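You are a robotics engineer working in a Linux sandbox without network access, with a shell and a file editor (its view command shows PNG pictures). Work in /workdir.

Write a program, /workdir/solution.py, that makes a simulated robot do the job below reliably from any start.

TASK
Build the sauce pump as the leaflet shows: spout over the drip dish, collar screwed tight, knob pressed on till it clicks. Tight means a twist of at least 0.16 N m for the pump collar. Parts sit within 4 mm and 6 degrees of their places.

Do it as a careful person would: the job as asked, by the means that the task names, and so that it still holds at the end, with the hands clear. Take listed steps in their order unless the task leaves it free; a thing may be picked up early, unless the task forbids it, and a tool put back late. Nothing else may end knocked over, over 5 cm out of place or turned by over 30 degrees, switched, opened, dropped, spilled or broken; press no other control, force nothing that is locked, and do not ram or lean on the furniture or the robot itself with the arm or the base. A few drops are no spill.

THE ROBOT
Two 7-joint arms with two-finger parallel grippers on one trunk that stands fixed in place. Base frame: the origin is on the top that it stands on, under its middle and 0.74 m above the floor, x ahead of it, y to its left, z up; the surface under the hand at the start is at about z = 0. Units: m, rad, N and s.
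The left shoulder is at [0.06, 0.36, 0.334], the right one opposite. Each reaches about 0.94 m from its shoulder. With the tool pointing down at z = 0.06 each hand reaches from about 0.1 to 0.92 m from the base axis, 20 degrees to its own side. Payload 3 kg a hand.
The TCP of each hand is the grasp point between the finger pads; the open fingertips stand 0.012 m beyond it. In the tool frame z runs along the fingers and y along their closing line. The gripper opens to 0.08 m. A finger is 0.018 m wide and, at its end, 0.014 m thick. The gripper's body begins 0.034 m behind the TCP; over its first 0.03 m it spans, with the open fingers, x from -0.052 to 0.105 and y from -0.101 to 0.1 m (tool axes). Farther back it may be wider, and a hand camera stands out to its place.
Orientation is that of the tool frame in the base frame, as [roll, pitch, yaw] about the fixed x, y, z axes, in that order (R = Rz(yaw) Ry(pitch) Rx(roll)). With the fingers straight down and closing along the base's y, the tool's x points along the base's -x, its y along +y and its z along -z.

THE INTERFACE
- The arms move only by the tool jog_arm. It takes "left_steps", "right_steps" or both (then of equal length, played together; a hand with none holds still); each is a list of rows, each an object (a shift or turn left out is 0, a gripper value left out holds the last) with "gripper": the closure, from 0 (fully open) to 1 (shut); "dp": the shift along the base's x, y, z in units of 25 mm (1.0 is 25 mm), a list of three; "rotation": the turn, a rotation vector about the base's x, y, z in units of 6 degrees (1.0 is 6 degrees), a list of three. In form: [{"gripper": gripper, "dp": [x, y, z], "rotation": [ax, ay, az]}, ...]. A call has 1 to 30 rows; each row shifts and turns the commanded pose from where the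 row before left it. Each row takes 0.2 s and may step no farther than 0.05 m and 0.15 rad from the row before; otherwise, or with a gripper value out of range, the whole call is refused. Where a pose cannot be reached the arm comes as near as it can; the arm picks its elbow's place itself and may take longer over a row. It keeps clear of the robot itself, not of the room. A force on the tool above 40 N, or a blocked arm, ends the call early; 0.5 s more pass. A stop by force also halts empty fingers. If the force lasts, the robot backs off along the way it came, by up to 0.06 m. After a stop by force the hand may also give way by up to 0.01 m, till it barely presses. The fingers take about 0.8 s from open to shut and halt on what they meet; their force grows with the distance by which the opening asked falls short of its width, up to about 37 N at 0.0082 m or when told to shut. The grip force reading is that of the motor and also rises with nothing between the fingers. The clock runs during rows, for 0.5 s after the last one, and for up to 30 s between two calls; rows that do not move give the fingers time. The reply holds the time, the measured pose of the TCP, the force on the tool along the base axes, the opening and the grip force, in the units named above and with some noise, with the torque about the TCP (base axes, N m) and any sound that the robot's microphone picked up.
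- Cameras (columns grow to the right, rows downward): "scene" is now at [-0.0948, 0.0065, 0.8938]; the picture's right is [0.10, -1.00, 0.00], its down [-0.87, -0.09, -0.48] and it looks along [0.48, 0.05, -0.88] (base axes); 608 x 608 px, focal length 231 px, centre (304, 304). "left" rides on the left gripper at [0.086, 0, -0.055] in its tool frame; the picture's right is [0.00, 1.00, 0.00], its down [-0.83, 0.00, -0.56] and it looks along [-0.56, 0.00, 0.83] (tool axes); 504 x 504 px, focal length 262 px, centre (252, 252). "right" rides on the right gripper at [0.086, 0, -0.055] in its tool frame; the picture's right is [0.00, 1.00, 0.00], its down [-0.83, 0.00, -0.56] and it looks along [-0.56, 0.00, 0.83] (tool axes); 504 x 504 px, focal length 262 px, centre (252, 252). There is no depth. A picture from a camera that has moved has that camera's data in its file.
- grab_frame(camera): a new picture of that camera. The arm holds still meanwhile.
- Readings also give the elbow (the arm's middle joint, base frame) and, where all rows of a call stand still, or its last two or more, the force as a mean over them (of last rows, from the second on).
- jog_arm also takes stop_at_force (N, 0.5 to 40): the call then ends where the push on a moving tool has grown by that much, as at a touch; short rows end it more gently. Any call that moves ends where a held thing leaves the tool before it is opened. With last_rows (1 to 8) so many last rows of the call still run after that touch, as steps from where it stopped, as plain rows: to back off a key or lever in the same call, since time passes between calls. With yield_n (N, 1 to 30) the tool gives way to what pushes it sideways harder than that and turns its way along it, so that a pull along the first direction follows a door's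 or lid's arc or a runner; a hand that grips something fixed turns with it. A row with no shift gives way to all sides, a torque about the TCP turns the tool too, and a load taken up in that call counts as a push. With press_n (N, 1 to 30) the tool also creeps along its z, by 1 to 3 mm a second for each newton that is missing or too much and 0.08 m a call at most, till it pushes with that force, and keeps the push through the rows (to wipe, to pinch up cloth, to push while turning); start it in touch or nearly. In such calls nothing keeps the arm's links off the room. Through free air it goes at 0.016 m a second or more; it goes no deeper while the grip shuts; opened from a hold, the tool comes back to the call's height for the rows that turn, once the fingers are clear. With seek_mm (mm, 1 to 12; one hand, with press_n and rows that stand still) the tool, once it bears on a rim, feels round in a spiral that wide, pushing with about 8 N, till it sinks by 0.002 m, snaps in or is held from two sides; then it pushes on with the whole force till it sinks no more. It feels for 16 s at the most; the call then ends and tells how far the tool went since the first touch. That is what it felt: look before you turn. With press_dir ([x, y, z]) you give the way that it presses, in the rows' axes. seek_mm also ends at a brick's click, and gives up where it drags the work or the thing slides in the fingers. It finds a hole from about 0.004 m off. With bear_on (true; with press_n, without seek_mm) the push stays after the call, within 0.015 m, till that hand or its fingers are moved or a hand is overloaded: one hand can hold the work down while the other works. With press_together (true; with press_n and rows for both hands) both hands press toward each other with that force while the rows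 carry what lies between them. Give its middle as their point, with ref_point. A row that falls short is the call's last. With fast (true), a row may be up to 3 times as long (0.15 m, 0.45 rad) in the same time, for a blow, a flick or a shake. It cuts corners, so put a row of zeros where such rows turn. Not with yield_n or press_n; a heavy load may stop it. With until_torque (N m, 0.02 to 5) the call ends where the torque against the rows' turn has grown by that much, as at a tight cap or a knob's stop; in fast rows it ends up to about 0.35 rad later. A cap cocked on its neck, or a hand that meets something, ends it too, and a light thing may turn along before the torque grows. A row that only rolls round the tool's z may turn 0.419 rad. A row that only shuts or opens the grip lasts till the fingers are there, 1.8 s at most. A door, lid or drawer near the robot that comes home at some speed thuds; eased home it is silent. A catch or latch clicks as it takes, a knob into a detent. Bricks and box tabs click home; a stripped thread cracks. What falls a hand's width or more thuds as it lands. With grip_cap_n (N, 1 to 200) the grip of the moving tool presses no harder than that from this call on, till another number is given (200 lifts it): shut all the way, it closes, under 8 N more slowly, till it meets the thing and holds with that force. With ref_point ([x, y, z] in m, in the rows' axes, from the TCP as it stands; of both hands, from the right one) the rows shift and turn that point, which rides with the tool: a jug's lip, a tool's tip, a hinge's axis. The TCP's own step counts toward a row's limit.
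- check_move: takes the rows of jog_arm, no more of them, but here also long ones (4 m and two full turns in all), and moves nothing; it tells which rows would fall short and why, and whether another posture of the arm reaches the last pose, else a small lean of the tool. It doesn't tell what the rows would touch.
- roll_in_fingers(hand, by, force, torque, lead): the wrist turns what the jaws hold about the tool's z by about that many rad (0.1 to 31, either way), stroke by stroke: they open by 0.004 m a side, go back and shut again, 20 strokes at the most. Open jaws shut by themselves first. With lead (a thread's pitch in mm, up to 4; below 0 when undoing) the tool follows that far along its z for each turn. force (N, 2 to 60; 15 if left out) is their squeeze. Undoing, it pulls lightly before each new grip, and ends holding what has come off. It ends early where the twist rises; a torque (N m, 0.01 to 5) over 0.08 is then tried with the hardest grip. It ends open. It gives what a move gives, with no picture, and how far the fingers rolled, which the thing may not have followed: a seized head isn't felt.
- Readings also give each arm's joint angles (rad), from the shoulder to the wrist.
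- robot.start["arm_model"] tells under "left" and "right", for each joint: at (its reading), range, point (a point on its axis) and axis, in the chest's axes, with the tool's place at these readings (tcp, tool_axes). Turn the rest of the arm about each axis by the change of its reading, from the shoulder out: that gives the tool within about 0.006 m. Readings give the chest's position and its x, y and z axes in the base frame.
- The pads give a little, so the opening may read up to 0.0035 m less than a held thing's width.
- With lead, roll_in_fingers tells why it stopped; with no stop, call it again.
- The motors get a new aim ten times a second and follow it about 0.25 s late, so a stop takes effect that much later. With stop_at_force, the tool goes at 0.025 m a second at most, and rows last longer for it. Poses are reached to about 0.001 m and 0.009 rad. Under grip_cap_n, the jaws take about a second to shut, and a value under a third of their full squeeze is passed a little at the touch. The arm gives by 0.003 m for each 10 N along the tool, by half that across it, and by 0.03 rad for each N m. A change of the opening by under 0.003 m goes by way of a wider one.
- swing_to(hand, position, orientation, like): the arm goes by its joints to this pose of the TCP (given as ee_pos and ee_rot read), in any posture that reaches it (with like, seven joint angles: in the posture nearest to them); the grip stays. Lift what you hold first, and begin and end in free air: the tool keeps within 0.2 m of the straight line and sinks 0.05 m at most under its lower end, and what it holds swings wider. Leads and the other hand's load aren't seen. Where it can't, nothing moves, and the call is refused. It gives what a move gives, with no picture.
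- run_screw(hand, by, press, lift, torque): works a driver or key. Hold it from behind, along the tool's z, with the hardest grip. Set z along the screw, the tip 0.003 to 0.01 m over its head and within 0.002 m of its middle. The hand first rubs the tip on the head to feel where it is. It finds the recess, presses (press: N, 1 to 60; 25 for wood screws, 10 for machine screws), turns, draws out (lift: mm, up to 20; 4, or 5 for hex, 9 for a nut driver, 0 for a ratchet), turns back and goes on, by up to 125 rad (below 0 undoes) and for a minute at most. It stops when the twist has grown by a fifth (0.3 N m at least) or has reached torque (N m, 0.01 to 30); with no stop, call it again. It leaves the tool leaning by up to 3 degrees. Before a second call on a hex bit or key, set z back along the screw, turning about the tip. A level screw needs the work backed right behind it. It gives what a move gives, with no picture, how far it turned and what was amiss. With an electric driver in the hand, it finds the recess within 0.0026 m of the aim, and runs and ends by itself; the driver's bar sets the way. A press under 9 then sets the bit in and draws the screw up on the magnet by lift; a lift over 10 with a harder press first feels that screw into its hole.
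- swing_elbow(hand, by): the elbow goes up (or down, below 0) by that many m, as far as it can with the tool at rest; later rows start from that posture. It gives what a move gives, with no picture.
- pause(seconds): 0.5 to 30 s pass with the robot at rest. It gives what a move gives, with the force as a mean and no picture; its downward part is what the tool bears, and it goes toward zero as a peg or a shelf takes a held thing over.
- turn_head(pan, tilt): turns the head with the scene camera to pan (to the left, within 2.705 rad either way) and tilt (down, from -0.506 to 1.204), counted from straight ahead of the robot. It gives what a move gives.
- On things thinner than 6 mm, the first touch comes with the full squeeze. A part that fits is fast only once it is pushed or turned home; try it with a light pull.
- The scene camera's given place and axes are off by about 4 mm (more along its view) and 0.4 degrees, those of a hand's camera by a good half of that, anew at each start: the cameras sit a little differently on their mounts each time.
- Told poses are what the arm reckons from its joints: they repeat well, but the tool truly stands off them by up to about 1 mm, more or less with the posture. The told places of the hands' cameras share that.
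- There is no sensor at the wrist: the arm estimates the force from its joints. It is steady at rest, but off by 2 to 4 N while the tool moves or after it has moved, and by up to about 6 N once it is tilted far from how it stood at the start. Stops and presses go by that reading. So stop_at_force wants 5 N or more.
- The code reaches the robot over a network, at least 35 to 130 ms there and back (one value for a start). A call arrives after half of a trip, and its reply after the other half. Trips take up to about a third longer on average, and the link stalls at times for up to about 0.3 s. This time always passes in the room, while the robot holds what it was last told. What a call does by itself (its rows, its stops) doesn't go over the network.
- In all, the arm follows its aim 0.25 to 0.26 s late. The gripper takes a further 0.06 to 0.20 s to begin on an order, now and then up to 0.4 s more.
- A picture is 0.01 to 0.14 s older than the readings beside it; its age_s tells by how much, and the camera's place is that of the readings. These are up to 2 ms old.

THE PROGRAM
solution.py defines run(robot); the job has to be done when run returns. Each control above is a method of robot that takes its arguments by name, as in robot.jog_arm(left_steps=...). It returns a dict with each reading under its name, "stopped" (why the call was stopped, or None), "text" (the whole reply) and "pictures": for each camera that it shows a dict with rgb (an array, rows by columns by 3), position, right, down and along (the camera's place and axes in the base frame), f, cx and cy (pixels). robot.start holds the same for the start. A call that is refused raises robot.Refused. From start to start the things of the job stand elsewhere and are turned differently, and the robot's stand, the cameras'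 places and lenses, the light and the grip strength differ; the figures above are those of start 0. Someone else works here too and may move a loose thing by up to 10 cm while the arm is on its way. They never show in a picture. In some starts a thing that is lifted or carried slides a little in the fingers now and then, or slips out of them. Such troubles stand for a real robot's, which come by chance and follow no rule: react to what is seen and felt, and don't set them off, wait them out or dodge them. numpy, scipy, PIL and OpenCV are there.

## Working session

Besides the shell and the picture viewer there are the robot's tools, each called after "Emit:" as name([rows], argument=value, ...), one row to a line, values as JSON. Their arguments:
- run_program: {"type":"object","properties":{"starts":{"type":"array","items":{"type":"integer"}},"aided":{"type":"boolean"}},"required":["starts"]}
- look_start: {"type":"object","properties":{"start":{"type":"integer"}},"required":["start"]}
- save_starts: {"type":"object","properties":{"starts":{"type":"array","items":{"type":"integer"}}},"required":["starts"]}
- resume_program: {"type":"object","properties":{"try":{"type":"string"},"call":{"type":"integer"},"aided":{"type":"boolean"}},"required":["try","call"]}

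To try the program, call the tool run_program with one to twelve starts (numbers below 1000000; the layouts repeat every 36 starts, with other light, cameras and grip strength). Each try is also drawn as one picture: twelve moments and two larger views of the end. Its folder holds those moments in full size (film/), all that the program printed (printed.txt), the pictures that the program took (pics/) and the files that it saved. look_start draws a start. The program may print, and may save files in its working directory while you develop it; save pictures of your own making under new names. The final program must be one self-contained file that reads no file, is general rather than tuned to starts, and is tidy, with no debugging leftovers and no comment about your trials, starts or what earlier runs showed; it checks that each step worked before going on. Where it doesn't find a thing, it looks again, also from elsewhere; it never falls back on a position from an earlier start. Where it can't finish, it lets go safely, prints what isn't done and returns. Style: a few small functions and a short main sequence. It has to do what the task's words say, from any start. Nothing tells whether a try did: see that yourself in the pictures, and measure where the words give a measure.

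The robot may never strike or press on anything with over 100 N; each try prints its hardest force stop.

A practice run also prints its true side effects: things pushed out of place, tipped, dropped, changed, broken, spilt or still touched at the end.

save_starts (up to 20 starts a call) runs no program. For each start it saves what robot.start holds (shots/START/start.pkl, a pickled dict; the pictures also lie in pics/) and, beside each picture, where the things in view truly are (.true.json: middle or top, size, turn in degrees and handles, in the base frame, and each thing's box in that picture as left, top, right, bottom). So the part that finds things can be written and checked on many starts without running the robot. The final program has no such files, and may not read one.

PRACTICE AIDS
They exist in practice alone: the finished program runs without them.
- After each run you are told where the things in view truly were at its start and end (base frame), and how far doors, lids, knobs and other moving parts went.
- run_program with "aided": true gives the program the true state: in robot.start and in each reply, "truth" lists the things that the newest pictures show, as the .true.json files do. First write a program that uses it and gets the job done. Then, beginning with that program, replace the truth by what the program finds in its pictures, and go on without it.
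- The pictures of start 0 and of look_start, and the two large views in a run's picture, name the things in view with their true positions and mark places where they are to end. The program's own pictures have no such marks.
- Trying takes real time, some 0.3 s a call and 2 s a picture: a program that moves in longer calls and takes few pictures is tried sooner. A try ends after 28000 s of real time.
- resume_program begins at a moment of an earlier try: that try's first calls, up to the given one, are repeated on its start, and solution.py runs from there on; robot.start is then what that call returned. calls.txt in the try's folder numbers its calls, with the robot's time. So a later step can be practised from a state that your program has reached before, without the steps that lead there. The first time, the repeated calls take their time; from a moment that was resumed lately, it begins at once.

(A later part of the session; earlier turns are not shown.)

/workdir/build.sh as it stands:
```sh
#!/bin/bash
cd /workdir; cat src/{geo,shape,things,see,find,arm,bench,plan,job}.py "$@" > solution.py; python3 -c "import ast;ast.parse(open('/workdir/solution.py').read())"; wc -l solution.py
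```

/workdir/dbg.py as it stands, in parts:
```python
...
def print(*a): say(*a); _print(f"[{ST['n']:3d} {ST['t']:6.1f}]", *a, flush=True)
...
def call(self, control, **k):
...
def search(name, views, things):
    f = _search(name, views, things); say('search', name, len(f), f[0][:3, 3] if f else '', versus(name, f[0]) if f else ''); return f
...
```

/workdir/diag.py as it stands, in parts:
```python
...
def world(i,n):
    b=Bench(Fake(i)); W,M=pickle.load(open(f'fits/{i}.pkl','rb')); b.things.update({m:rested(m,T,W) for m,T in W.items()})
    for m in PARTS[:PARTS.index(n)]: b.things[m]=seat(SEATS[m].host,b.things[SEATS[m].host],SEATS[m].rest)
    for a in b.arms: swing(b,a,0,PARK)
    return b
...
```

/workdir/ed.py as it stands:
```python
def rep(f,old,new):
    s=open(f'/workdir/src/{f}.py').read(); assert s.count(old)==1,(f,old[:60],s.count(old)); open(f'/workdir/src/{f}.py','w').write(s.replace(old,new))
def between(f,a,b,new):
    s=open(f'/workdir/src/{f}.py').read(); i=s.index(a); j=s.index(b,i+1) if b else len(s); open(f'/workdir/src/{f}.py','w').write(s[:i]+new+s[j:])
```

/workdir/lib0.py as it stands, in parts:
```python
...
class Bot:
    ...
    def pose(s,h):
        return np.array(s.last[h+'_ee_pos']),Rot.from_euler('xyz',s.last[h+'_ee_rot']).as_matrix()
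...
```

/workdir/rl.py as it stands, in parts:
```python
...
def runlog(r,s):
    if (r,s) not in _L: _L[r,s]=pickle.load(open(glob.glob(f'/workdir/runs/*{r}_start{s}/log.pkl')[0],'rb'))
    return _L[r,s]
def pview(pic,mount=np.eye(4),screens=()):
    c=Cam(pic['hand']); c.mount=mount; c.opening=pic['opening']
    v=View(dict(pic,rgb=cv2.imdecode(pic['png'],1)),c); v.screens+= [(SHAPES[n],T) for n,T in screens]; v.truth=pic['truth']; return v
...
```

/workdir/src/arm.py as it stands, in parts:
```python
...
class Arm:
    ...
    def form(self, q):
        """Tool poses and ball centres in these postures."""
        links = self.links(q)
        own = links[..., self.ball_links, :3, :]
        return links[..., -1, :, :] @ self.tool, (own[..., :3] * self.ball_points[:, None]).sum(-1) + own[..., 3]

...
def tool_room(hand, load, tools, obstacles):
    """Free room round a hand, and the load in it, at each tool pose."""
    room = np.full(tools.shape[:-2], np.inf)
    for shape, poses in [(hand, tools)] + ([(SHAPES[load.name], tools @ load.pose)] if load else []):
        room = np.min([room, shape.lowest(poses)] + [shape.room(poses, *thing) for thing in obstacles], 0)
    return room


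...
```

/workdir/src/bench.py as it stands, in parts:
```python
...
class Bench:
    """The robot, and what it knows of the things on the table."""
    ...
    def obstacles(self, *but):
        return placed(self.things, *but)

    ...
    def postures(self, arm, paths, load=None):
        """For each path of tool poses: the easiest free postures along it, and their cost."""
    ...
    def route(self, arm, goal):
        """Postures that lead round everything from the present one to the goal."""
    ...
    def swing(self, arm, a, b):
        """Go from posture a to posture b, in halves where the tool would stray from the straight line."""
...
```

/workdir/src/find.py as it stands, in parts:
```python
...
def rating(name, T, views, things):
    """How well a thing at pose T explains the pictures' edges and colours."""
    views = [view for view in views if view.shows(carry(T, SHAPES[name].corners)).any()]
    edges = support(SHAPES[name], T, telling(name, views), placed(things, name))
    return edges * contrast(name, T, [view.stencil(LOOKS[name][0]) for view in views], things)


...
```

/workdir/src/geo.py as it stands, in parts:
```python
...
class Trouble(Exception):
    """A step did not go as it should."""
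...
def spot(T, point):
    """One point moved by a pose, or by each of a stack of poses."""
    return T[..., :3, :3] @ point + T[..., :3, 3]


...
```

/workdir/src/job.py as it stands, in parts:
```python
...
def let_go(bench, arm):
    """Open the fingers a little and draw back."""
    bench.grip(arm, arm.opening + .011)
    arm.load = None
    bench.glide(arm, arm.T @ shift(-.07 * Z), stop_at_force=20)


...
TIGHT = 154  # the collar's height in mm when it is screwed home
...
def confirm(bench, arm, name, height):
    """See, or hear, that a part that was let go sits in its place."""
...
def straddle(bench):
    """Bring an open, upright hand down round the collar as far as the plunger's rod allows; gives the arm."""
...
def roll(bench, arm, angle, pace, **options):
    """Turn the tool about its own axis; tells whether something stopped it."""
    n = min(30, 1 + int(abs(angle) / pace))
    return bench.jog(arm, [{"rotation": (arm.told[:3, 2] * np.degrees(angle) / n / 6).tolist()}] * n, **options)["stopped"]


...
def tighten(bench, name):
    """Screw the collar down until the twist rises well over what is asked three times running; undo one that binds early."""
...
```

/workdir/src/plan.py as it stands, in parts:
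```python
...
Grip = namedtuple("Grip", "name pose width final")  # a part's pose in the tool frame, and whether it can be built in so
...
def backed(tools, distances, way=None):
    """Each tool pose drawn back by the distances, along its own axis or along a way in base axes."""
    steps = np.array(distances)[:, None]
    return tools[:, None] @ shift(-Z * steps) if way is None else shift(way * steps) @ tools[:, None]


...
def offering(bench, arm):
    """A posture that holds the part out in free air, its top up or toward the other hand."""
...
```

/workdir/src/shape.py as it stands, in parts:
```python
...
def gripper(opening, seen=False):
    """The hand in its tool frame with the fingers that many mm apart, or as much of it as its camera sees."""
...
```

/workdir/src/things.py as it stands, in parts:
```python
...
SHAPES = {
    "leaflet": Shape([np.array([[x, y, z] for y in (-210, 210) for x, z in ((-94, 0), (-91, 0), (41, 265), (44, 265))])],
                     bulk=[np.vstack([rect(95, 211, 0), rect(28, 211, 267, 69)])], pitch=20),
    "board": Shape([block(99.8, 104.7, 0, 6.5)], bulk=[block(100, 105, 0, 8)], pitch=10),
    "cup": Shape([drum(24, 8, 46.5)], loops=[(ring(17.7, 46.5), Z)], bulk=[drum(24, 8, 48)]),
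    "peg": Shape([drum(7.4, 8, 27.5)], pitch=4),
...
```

```bash
cd /workdir && python3 - <<'E'
exec(open('ed.py').read())
between('job','def roll(bench','# ---------------------------------------------------------------- the job','''def tighten(bench, name):
    """Screw the collar down till a fresh grip meets nearly twice the twist that is asked; undo one that binds early."""
    arm, turned = straddle(bench), 0
    for _ in range(4):
        reply = bench.call("roll_in_fingers", hand=arm.hand, by=22, force=30, torque=.3)
        turned += reply["fingers rolled"]
        if "twist" in str(reply["stopped"]) and reply["fingers rolled"] < .2:
            break
    else:
        raise Trouble("the collar doesn't get tight")
    let_go(bench, arm)
    try:
        confirm(bench, arm, name, TIGHT)
    except Trouble:
        bench.call("roll_in_fingers", hand=straddle(bench).hand, by=-np.clip(turned, 1, 20).item(), force=30, torque=1)
        raise


''')
E
cat > exp.py <<'E'

def run(robot):
    b = Bench(robot); a = b.arms[1]
    LG, _, states = pickle.load(open('/workdir/runs/023_start2/log.pkl','rb'))
    e = LG[67]; b.things.update(e['things']); b.things.pop('knob', None)
    for arm, m in zip(b.arms, states[-2][4]): arm.mount = m
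    a.load = Grip('knob', inv(a.T) @ LG[68]['P'], 22, False)
    print('q', a.q.round(2))
    goal = offering(b, a); print('goal', goal.round(2), a.form(goal)[0].round(2))
    way = b.route(a, goal); print(way.round(2))
    def go(q):
        T = a.form(q)[0]
        try:
            r = b.call("swing_to", hand=a.hand, position=T[:3, 3].tolist(), like=q.tolist(), orientation=Rotation.from_matrix(T[:3, :3]).as_euler("xyz").tolist()); print('ok', a.q.round(2), q.round(2), r['stopped']); return True
        except Trouble as t: print('REF', q.round(2), T[:3, 3], t); return False
    for q in way[1:]:
        if not go(q):
            for x in np.linspace(a.q, q, 7)[1:]: go(x)
    T = e['P']; place = spot(T, SHAPES['knob'].middle) * [1, 1, 0]
E
./build.sh dbg.py exp.py; cat > t5.py <<'E'
exec(open('diag.py').read())
LG,pics,states=pickle.load(open('/workdir/runs/023_start2/log.pkl','rb'))
b=world(2,'knob'); b.things.update(LG[67]['things']); b.things.pop('knob',None); a=b.arms[1]
a.opening=.0212; a.load=Grip('knob',inv(pics[LG[68]['views'][0][0]]['told'])@LG[68]['P'],22,False); print(a.load.pose.round(3))
T=LG[65]['P']; 
for goals in (T[None],):
    tools=goals@inv(a.load.pose); rise=.06
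    paths = np.concatenate([backed(tools, [rise, rise, rise / 2, 0], Z), backed(tools, [.035, .07])], 1); paths[:, 0, :2, 3] -= .045 * tools[:, :2, 0]
    print(tool_room(gripper(32), None, paths, b.obstacles()), tool_room(gripper(22), a.load, paths[:, :2], b.obstacles()), b.postures(a,paths,a.load)[1])
for k in range(3):
    q=offering(b,a); print(q.round(2),a.form(q)[0].round(2)); b.mishaps+=1
E
python3 t5.py
```

```text
1491 solution.py
[[-0.907  0.421  0.007 -0.001]
 [-0.421 -0.907 -0.    -0.   ]
 [ 0.006 -0.003  1.    -0.001]
 [ 0.     0.     0.     1.   ]]
[[-0.004   0.0213  0.0153  0.0138  0.0154  0.0263]] [[-0.004   0.0213]] [0.6104]
[-0.36  0.58  0.84  2.49  1.98  2.22 -0.08] [[-0.17  0.99  0.    0.4 ]
 [-0.89 -0.16  0.43 -0.01]
 [ 0.42  0.07  0.9   0.39]
 [ 0.    0.    0.    1.  ]]
[-0.34  0.57  0.83  2.49  1.99  2.23 -0.6 ] [[-0.64  0.77  0.    0.4 ]
 [-0.69 -0.58  0.43 -0.01]
 [ 0.33  0.27  0.9   0.39]
 [ 0.    0.    0.    1.  ]]
[-0.33  0.57  0.82  2.49  2.    2.24 -0.86] [[-0.82  0.57  0.01  0.4 ]
 [-0.52 -0.74  0.43 -0.01]
 [ 0.25  0.35  0.9   0.39]
 [ 0.    0.    0.    1.  ]]
```

Emit:
resume_program(try="023_start2", call=262, aided=true)

```text
start 2: the program ran to its end; ended at 496 s after 7 calls; force stops 0; side effects: pump knob is still touched; picture: runs/026_start2/film.png
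truly, at the start (base frame, m): pump stand middle [0.324, 0.063, 0.05], turned -83.0 degrees; sauce jar middle [0.44, 0.37, 0.066], turned -75.0 degrees; pump body middle [0.269, 0.247, 0.033], turned 94.0 degrees; pump spring middle [0.172, -0.22, 0.038], turned 169.0 degrees; pump plunger middle [0.324, -0.094, 0.06], turned 18.0 degrees; pump collar middle [0.395, -0.088, 0.017], turned -151.0 degrees; pump knob middle [0.496, -0.22, 0.015], turned 60.0 degrees; pump leaflet middle [0.603, 0.04, 0.133], turned -94.0 degrees; pump jar board middle [0.347, 0.288, 0.024], turned -92.0 degrees; press base middle [0.432, -0.49, 0.051], turned -90.0 degrees; pump parts board middle [0.332, -0.17, 0.014], turned -90.0 degrees
truly, at the end (base frame, m): pump stand middle [0.324, 0.063, 0.05], turned -83.0 degrees; sauce jar middle [0.353, 0.066, 0.073], turned -85.0 degrees; pump body middle [0.332, 0.064, 0.097], turned -84.0 degrees; pump plunger middle [0.353, 0.065, 0.162], turned -36.0 degrees; pump collar middle [0.353, 0.066, 0.163], turned -165.0 degrees; pump knob middle [0.401, -0.005, 0.407], turned 41.0 degrees; pump leaflet middle [0.603, 0.04, 0.133], turned -94.0 degrees; pump parts board middle [0.332, -0.17, 0.014], turned -90.0 degrees
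[  0    0.0] q [-0.04  0.17  0.18  2.5   0.52  1.23  0.03]
[  0    0.0] goal [-0.36  0.58  0.84  2.48  1.98  2.22 -0.08] [[-0.17  0.99  0.    0.4 ]
 [-0.89 -0.16  0.43 -0.01]
 [ 0.42  0.07  0.9   0.39]
 [ 0.    0.    0.    1.  ]]
[  0    0.0] [[-0.04  0.17  0.18  2.5   0.52  1.23  0.03]
 [-0.36  0.58  0.84  2.48  1.98  2.22 -0.08]]
[  1    0.0] REF [-0.36  0.58  0.84  2.48  1.98  2.22 -0.08] [ 0.3999 -0.0126  0.3946] a move was refused: it found no way there; nothing moved
[  2  490.3] ok [-0.09  0.24  0.29  2.5   0.76  1.4   0.01] [-0.09  0.24  0.29  2.5   0.76  1.4   0.01] None
[  3  491.4] ok [-0.13  0.3   0.39  2.5   1.    1.56 -0.  ] [-0.14  0.31  0.4   2.5   1.    1.56 -0.01] None
[  4  492.5] ok [-0.18  0.37  0.5   2.49  1.25  1.73 -0.02] [-0.2   0.38  0.51  2.49  1.25  1.72 -0.03] None
[  5  493.6] ok [-0.25  0.44  0.62  2.49  1.5   1.89 -0.04] [-0.25  0.45  0.62  2.49  1.49  1.89 -0.05] None
[  6  494.7] ok [-0.31  0.52  0.74  2.49  1.74  2.05 -0.07] [-0.31  0.52  0.73  2.49  1.74  2.05 -0.06] None
[  7  495.7] ok [-0.37  0.6   0.85  2.48  1.97  2.21 -0.09] [-0.36  0.58  0.84  2.48  1.98  2.22 -0.08] None
```

```bash
cd /workdir && python3 - <<'E'
exec(open('ed.py').read())
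between('bench','    def swing(self','    def travel','''    def swing(self, arm, a, b):
        """Go from posture a to posture b, in halves where the robot finds the tool's way too crooked."""
        T = arm.form(b)[0]
        try:
            reply = self.call("swing_to", hand=arm.hand, position=T[:3, 3].tolist(), like=b.tolist(),
                              orientation=Rotation.from_matrix(T[:3, :3]).as_euler("xyz").tolist())
        except Trouble:
            if np.abs(b - a).max() < .3:
                raise
            self.swing(arm, a, (a + b) / 2)
            return self.swing(arm, (a + b) / 2, b)
        if reply["stopped"]:
            raise Trouble(f"the {arm.hand} arm was stopped: {reply['stopped']}")

''')
E
git status 2>/dev/null | head -1; grep -n "swing" old/src_021/bench.py | head; cat > t7.py <<'E'
exec(open('rl.py').read().split("if __name__")[0])
LOG,pics,states=runlog('023',2); e=LOG[69]; mounts=dict(zip(('left','right'),states[-1][4]))
for lo,hi in ((271,291),(373,395),(526,551),(608,630)):
    V=[pview(p,mounts[p['hand']]) for p in pics if lo<p['call']<hi]; W=dict(e['things']); W.pop('knob',None)
    print(len(V))
    for T in search('knob',V,W): print(T[:3,3],round(np.degrees(np.arccos(T[2,2]))),round(rating('knob',T,V,W),2))
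E
python3 t7.py
```

```text
58:        """Is the way between two postures free, and one that swing_to takes as it is?"""
103:    def swing(self, arm, a, b):
108:            self.swing(arm, a, (a + b) / 2)
109:            return self.swing(arm, (a + b) / 2, b)
112:            reply = self.call("swing_to", hand=arm.hand, position=T[:3, 3].tolist(), like=b.tolist(),
123:                self.swing(arm, a, b)
8
[ 0.3418 -0.2078 -0.0032] 2 0.71
[ 0.3421 -0.2081 -0.0033] 2 0.71
[ 0.3397 -0.2148  0.0018] 18 0.66
[ 0.3471 -0.2137  0.0029] 24 0.65
[ 0.3326 -0.2096  0.0047] 28 0.62
[ 0.3497 -0.2131  0.0034] 29 0.62
8
[ 0.3387 -0.2114 -0.0034] 2 0.72
[ 0.3372 -0.2152  0.0002] 14 0.68
[ 0.3354 -0.2193  0.0007] 28 0.63
[ 0.3319 -0.2172  0.0019] 30 0.63
[ 0.3316 -0.2174  0.0021] 31 0.63
[ 0.3321 -0.2177  0.0018] 30 0.63
8
[ 0.3214 -0.2233 -0.0018] 7 0.73
[ 0.3183 -0.2232 -0.0016] 13 0.72
[ 0.3262 -0.2239 -0.0001] 15 0.7
[ 0.3212 -0.2295  0.0014] 29 0.68
[ 0.323  -0.2287  0.0019] 28 0.66
[ 0.3207 -0.2304  0.0026] 33 0.65
8
[ 0.3315 -0.2093 -0.003 ] 2 0.76
[ 0.3315 -0.2092 -0.0029] 1 0.75
[ 0.3259 -0.2088 -0.0005] 14 0.74
[ 0.3347 -0.2133  0.0015] 17 0.69
[ 0.3293 -0.2167  0.0011] 25 0.68
[ 0.3246 -0.2138  0.0004] 24 0.68
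```

```bash
cd /workdir && cat build.sh && wc -l src/*.py
```

```text
#!/bin/bash
cd /workdir; cat src/{geo,shape,things,see,find,arm,bench,plan,job}.py "$@" > solution.py; python3 -c "import ast;ast.parse(open('/workdir/solution.py').read())"; wc -l solution.py
  107 src/arm.py
  144 src/bench.py
  228 src/find.py
   79 src/geo.py
  370 src/job.py
   37 src/kin0.py
  145 src/plan.py
  147 src/see.py
  130 src/shape.py
   55 src/things.py
 1442 total
```

```bash
cd /workdir && cat src/geo.py src/shape.py src/things.py
```

```text
from collections import Counter, namedtuple
from contextlib import suppress
from copy import copy
from functools import lru_cache
from itertools import accumulate

import cv2
import numpy as np
from numpy.linalg import inv, norm
from scipy.sparse.csgraph import dijkstra
from scipy.spatial import ConvexHull, cKDTree
from scipy.spatial.transform import Rotation

X, Y, Z = np.eye(3)
RANDOM = np.random.default_rng(0)


class Trouble(Exception):
    """A step did not go as it should."""


# ---------------------------------------------------------------- poses

def unit(v):
    return v / (norm(v, axis=-1, keepdims=True) + 1e-12)


def shift(at):
    """4x4 pose, or a stack of them, that only shifts."""
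    T = np.tile(np.eye(4), np.shape(at)[:-1] + (1, 1))
    T[..., :3, 3] = at
    return T


def turn(vector):
    """4x4 pose, or a stack of them, that only turns by a rotation vector."""
    T = shift(0 * np.asarray(vector))
    T[..., :3, :3] = Rotation.from_rotvec(np.reshape(vector, (-1, 3))).as_matrix().reshape(T.shape[:-2] + (3, 3))
    return T


def spin(axis, degrees):
    return turn(np.radians(degrees)[..., None] * axis)


def frame(at, axes):
    """Pose from an origin and three nearly square axes."""
    return shift(at) @ turn(Rotation.from_matrix(np.transpose(axes)).as_rotvec())


def carry(T, points):
    """Rows of points moved by one pose, or by each of a stack of poses."""
    return points @ np.swapaxes(T[..., :3, :3], -1, -2) + T[..., None, :3, 3]


def spot(T, point):
    """One point moved by a pose, or by each of a stack of poses."""
    return T[..., :3, :3] @ point + T[..., :3, 3]


def gap(A, B):
    """Shift and rotation vector, in base axes, that lead from pose A to pose B."""
    R = B[..., :3, :3] @ np.swapaxes(A[..., :3, :3], -1, -2)
    vector = Rotation.from_matrix(R.reshape(-1, 3, 3)).as_rotvec().reshape(R.shape[:-1])
    return np.concatenate([B[..., :3, 3] - A[..., :3, 3], vector], -1)


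def heading(T):
    """Turn of a pose's x axis about the upright, in degrees."""
    return np.degrees(np.arctan2(T[1, 0], T[0, 0]))


def nudged(T, step, about=0 * X):
    """Pose T after a shift and a turn in base axes, the turn about one of its own points."""
    hub = spot(T, about)
    return shift(hub + step[..., :3]) @ turn(step[..., 3:]) @ shift(-hub) @ T


DOWN = spin(Y, 180)


# ---------------------------------------------------------------- shapes

def ring(r, z, x=0, y=0, n=28):
    a = np.arange(n) * 2 * np.pi / n
    return np.stack([x + r * np.cos(a), y + r * np.sin(a), np.full(n, z)], 1)


def rect(a, b, z, x=0, y=0):
    return np.array([[x + a, y + b, z], [x - a, y + b, z], [x - a, y - b, z], [x + a, y - b, z]], float)


def drum(r, z0, z1, x=0, y=0):
    return np.vstack([ring(r, z0, x, y), ring(r, z1, x, y)])


def block(a, b, z0, z1, x=0, y=0):
    return np.vstack([rect(a, b, z0, x, y), rect(a, b, z1, x, y)])


def pipe(r, *joints):
    """Straight round pieces from joint to joint, each joint given as x and z."""
    joints = np.insert(np.array(joints, float), 1, 0, axis=1)
    return [carry(shift(a) @ turn(Y * np.arctan2(way[0], way[2])), drum(r, 0, norm(way))[::2])
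            for a, way in zip(joints, np.diff(joints, axis=0))]


def edge_samples(a, b, face, other, sharp, pitch):
    """Rows of point, direction, both face normals, sharpness and length along one edge."""
    length = norm(b - a)
    n = int(length / pitch) + 1
    return [[*(a + (b - a) * (i + .5) / n), *((b - a) / length), *face, *other, sharp, length / n] for i in range(n)]


def hull_edges(hull, pitch):
    rows = []
    for f, k in np.argwhere(hull.neighbors > np.arange(len(hull.neighbors))[:, None]):
        face, other = hull.equations[[f, hull.neighbors[f, k]], :3]
        if face @ other < .9999:
            rows += edge_samples(*hull.points[np.delete(hull.simplices[f], k)], face, other, face @ other < .75, pitch)
    return rows


def hull_planes(hull):
    return np.unique(np.float32(hull.equations.round(6)), axis=0)


class Shape:
    """A thing's form in mm. The eye meets its convex solids, pipes and loops; the arm meets its bulk."""

    def __init__(self, solids=(), pipes=(), loops=(), bulk=None, pitch=6):
        solids, pipes = ([ConvexHull(piece / 1000) for piece in group] for group in (solids, pipes))
        bulk = [ConvexHull(piece / 1000) for piece in bulk] if bulk else solids + pipes
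        pitch /= 1000
        self.opaque, self.planes = [hull_planes(h) for h in solids], [hull_planes(h) for h in bulk]
        self.pieces, self.corners = [h.points for h in {*solids, *pipes, *bulk}], np.vstack([h.points for h in bulk])
        self.half = np.ptp(self.corners, axis=0) / 2
        self.middle = self.corners.min(0) + self.half
        self.radius = norm(self.corners - self.middle, axis=1).max()
        skin = np.vstack([self.corners] + [np.array(hull_edges(h, pitch))[:, :3] for h in bulk])
        self.skin = np.float32(skin[np.unique(skin // pitch, axis=0, return_index=True)[1]])
        rows = [row for h in solids for row in hull_edges(h, pitch)]
        rows += [row for h in pipes for row in hull_edges(h, pitch) if not row[12]]
        for points, face in loops:
            for a, b in zip(points / 1000, np.roll(points, 1, 0) / 1000):
                rows += edge_samples(a, b, face, face, True, pitch)
        self.edges = np.array(rows)

    def distance(self, points, enough=.03):
        """Lower bound of each point's distance from the bulk; negative inside."""
        rows = np.ascontiguousarray(points.reshape(-1, 3).T, np.float32)
        out = (np.abs(rows - np.float32(self.middle[:, None])) - np.float32(self.half[:, None])).max(0)
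        near = rows[:, out < enough]
        out[out < enough] = np.min([(p[:, :3] @ near + p[:, 3:]).max(0) for p in self.planes], 0)
        return out.reshape(points.shape[:-1])

    def room(self, poses, other, T):
        """Distance from this shape, at each of the poses, to another shape at pose T."""
        local = np.float32(inv(T) @ poses).reshape(-1, 4, 4)
        out = other.distance(spot(local, self.middle), self.radius + .03) - self.radius
        near = np.flatnonzero(out < .03)
        for part in (near[i:i + 40] for i in range(0, len(near), 40)):
            out[part] = np.minimum(other.distance(carry(local[part], self.skin)).min(-1),
                                   self.distance(carry(inv(local[part]), other.skin)).min(-1))
        return out.reshape(poses.shape[:-2])

    def lowest(self, T):
        return (T[..., 2, :3] @ self.corners.T).min(-1) + T[..., 2, 3]

    def hides(self, points, eye):
        """Which points have a solid between them and the eye."""
        hidden = np.zeros(len(points), bool)
        for p in self.opaque:
            near, far = points @ p[:, :3].T + p[:, 3] + .0004, p[:, :3] @ eye + p[:, 3] + .0004
            cut = near / (near - far + 1e-12)
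            enter = np.where(near > 0, np.where(far < 0, cut, 2), 0).max(1)
            leave = np.where((near <= 0) & (far > 0), cut, 1).min(1)
            hidden |= enter < leave
        return hidden

    def outline(self, eye):
        """Visible edge points seen from the eye, with each edge's direction and length."""
        e = self.edges
        ray = unit(eye - e[:, :3])
        front, back = (ray * e[:, 6:9]).sum(1) >= 0, (ray * e[:, 9:12]).sum(1) >= 0
        keep = np.flatnonzero(np.where(e[:, 12] > 0, front | back, front != back))
        keep = keep[~self.hides(e[keep, :3], eye)]
        e, ray = e[keep], ray[keep]
        along = np.where(e[:, 12:13] > 0, e[:, 3:6], unit(np.cross(ray, e[:, 6:9] + e[:, 9:12])))
        return e[:, :3], along, e[:, 13] * norm(np.cross(e[:, 3:6], ray), axis=1)


@lru_cache(None)
def gripper(opening, seen=False):
    """The hand in its tool frame with the fingers that many mm apart, or as much of it as its camera sees."""
    w = opening / 2
    fingers = [piece * [1, side, 1] for side in (1, -1) for piece in (
        block(9, 7, -7, 12, 0, w + 7), np.vstack([rect(9.5, 5, -4, 0, w + 9), block(10.5, 8, -35, -22, 0, w + 19)]))]
    if seen:
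        return Shape([piece * [1.12, 1, 1] + Z for piece in fingers] + [block(24, 103, -112, -33)], pitch=99)
    camera = np.vstack([block(5, 8, -97, -87, 30), block(19, 16, -82, -47, 95)])
    return Shape(fingers + [block(21, 103, -112, -34), block(12, 17, -81, -43, -40), camera,
                            block(57, 92, -158, -112, -12), drum(46, -200, -112)[::2]], pitch=8)


TRUNK = Shape([drum(50, 0, 60), block(85, 28, 50, 112, -5), np.vstack([ring(20, 110), ring(50, 900, -40)])[::2]]
              + [piece for y in (360, -360) for piece in (
                  drum(60, 0, 280, 60, y), np.vstack([ring(72, 0, 60, y), rect(85, 97, 0, -10, y), ring(60, 140, 60, y),
                                                      rect(70, 55, 140, -10, y)]))], pitch=25)


# ---------------------------------------------------------------- the things of the job

def both(piece, axis):
    return [piece, piece * (1 - 2 * axis)]


SHAPES = {
    "leaflet": Shape([np.array([[x, y, z] for y in (-210, 210) for x, z in ((-94, 0), (-91, 0), (41, 265), (44, 265))])],
                     bulk=[np.vstack([rect(95, 211, 0), rect(28, 211, 267, 69)])], pitch=20),
    "board": Shape([block(99.8, 104.7, 0, 6.5)], bulk=[block(100, 105, 0, 8)], pitch=10),
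    "cup": Shape([drum(24, 8, 46.5)], loops=[(ring(17.7, 46.5), Z)], bulk=[drum(24, 8, 48)]),
    "peg": Shape([drum(7.4, 8, 27.5)], pitch=4),
    "press": Shape([block(49.2, 119, 0, 17.5), *both(drum(5, 17.5, 102, 0, 100)[::2], Y)],
                   bulk=[block(50, 120, 0, 24), *both(drum(7, 20, 102, 0, 100)[::2], Y)], pitch=10),
    "stand": Shape([block(98.3, 68.4, 0, 13, 29), block(63.2, 32.3, 13, 98.1)],
                   loops=[(rect(61.5, 30.5, 98.1), Z), (ring(28, 17, 97.5), Z)],
                   bulk=[block(100, 70, 0, 18, 29), block(64, 33, 13, 100)], pitch=8),
    "jar": Shape([np.vstack([rect(56.9, 26.4, 0), rect(59.8, 28.9, 114.8)])], loops=[(rect(57, 26, 114.8), Z)],
                 bulk=[*both(np.vstack([rect(57, 1.5, 0, 0, 25), rect(60, 1.5, 115, 0, 27.5)]), Y),
                       *both(np.vstack([rect(1.5, 26.5, 0, 55.5), rect(1.5, 29, 115, 58.5)]), X)], pitch=7),
    "body": Shape([drum(16.7, 0, 139.5), block(61.9, 29, 103, 106)],
                  pipe(4.8, (52, 106), (52, 122), (58, 128), (92, 128), (98, 122), (98, 110)), [(ring(14.4, 139.5), Z)]),
    "ball": Shape([np.vstack([ring(8 * np.cos(a), 8 + 8 * np.sin(a), n=16) for a in np.linspace(-1.4, 1.4, 9)])]),
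    "spring": Shape([drum(12.8, 0, 75)], pitch=4),
    "plunger": Shape([drum(14.2, 0, 14.5), drum(5.6, 14.5, 91), drum(3.5, 91, 103.5)], pitch=4),
    "collar": Shape([drum(23.1, 0, 17.5)], loops=[(ring(6.9, 17.5), Z), (ring(18, 0), -Z)]),
    "knob": Shape([drum(11, 0, 13), np.vstack([ring(11, 13), drum(19, 15.4, 24.2), ring(10, 28.4), ring(3, 29)])],
                  loops=[(ring(5, 0), -Z)]),
}
SHAPES["second board"] = SHAPES["board"]
SHAPES["unseen"] = Shape([block(350, 700, 0, 150, 400), np.vstack([rect(160, 450, 0, 540), rect(110, 450, 275, 590)])], pitch=50)
WIRE = np.array([(11.8 * np.cos(2 * np.pi * t), 11.8 * np.sin(2 * np.pi * t), np.interp(t, [0, 1, 11, 12], [1.2, 3.6, 71.4, 73.8]))
                 for t in np.linspace(0, 12, 241)]) / 1000  # the middle line of the spring's wire
PARTS = ("jar", "body", "ball", "spring", "plunger", "collar", "knob")
FIXTURES = ("leaflet", "board", "second board", "press", "stand")
BENEATH = ("board", "second board", "cup", "peg")
ALL, HALF, ONE = np.arange(0, 360, 8), np.arange(0, 180, 8), np.zeros(1)
LOOKS = {  # colour, a point of that colour in mm, least score, and the ways it rests: tilt about its x, turns on the table
    "leaflet": ("plain", (-60, 0, 66), .4, [(0, np.arange(-36, 37, 4))]),
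    "board": ("blue", (0, 0, 8), .3, [(0, HALF)]),
    "second board": ("blue", (0, 0, 8), .3, [(0, HALF)]),
    "press": ("green", (0, 0, 15), .3, [(0, HALF)]),
    "stand": ("plain", (0, 0, 70), .4, [(0, ALL)]),
    "jar": ("plain", (0, 0, 60), .36, [(0, HALF), (91, ALL)]),
    "body": ("plain", (0, 0, 100), .33, [(0, ALL), (83, ALL), (-83, ALL)]),
    "cup": ("blue", (0, 22, 46), .4, [(0, ONE)]),
    "knob": ("green", (0, 0, 18), .3, [(0, ONE), (180, ONE), (62, ALL[::3]), (90, ALL[::3])]),
    "collar": ("plain", (0, 0, 9), .36, [(0, ONE), (180, ONE), (90, ALL[::2])]),
    "plunger": ("plain", (0, 0, 8), .26, [(0, ONE), (96, ALL), (25, ALL[::3]), (55, ALL[::2])]),
    "spring": ("striped", (0, 0, 37), .17, [(0, ONE), (90, HALF), (25, ALL[::3]), (55, ALL[::2])]),
    "ball": ("plain", (0, 0, 8), .09, [(0, ONE)]),
    "peg": ("blue", (0, 0, 27), .42, [(0, ONE)]),
}
```

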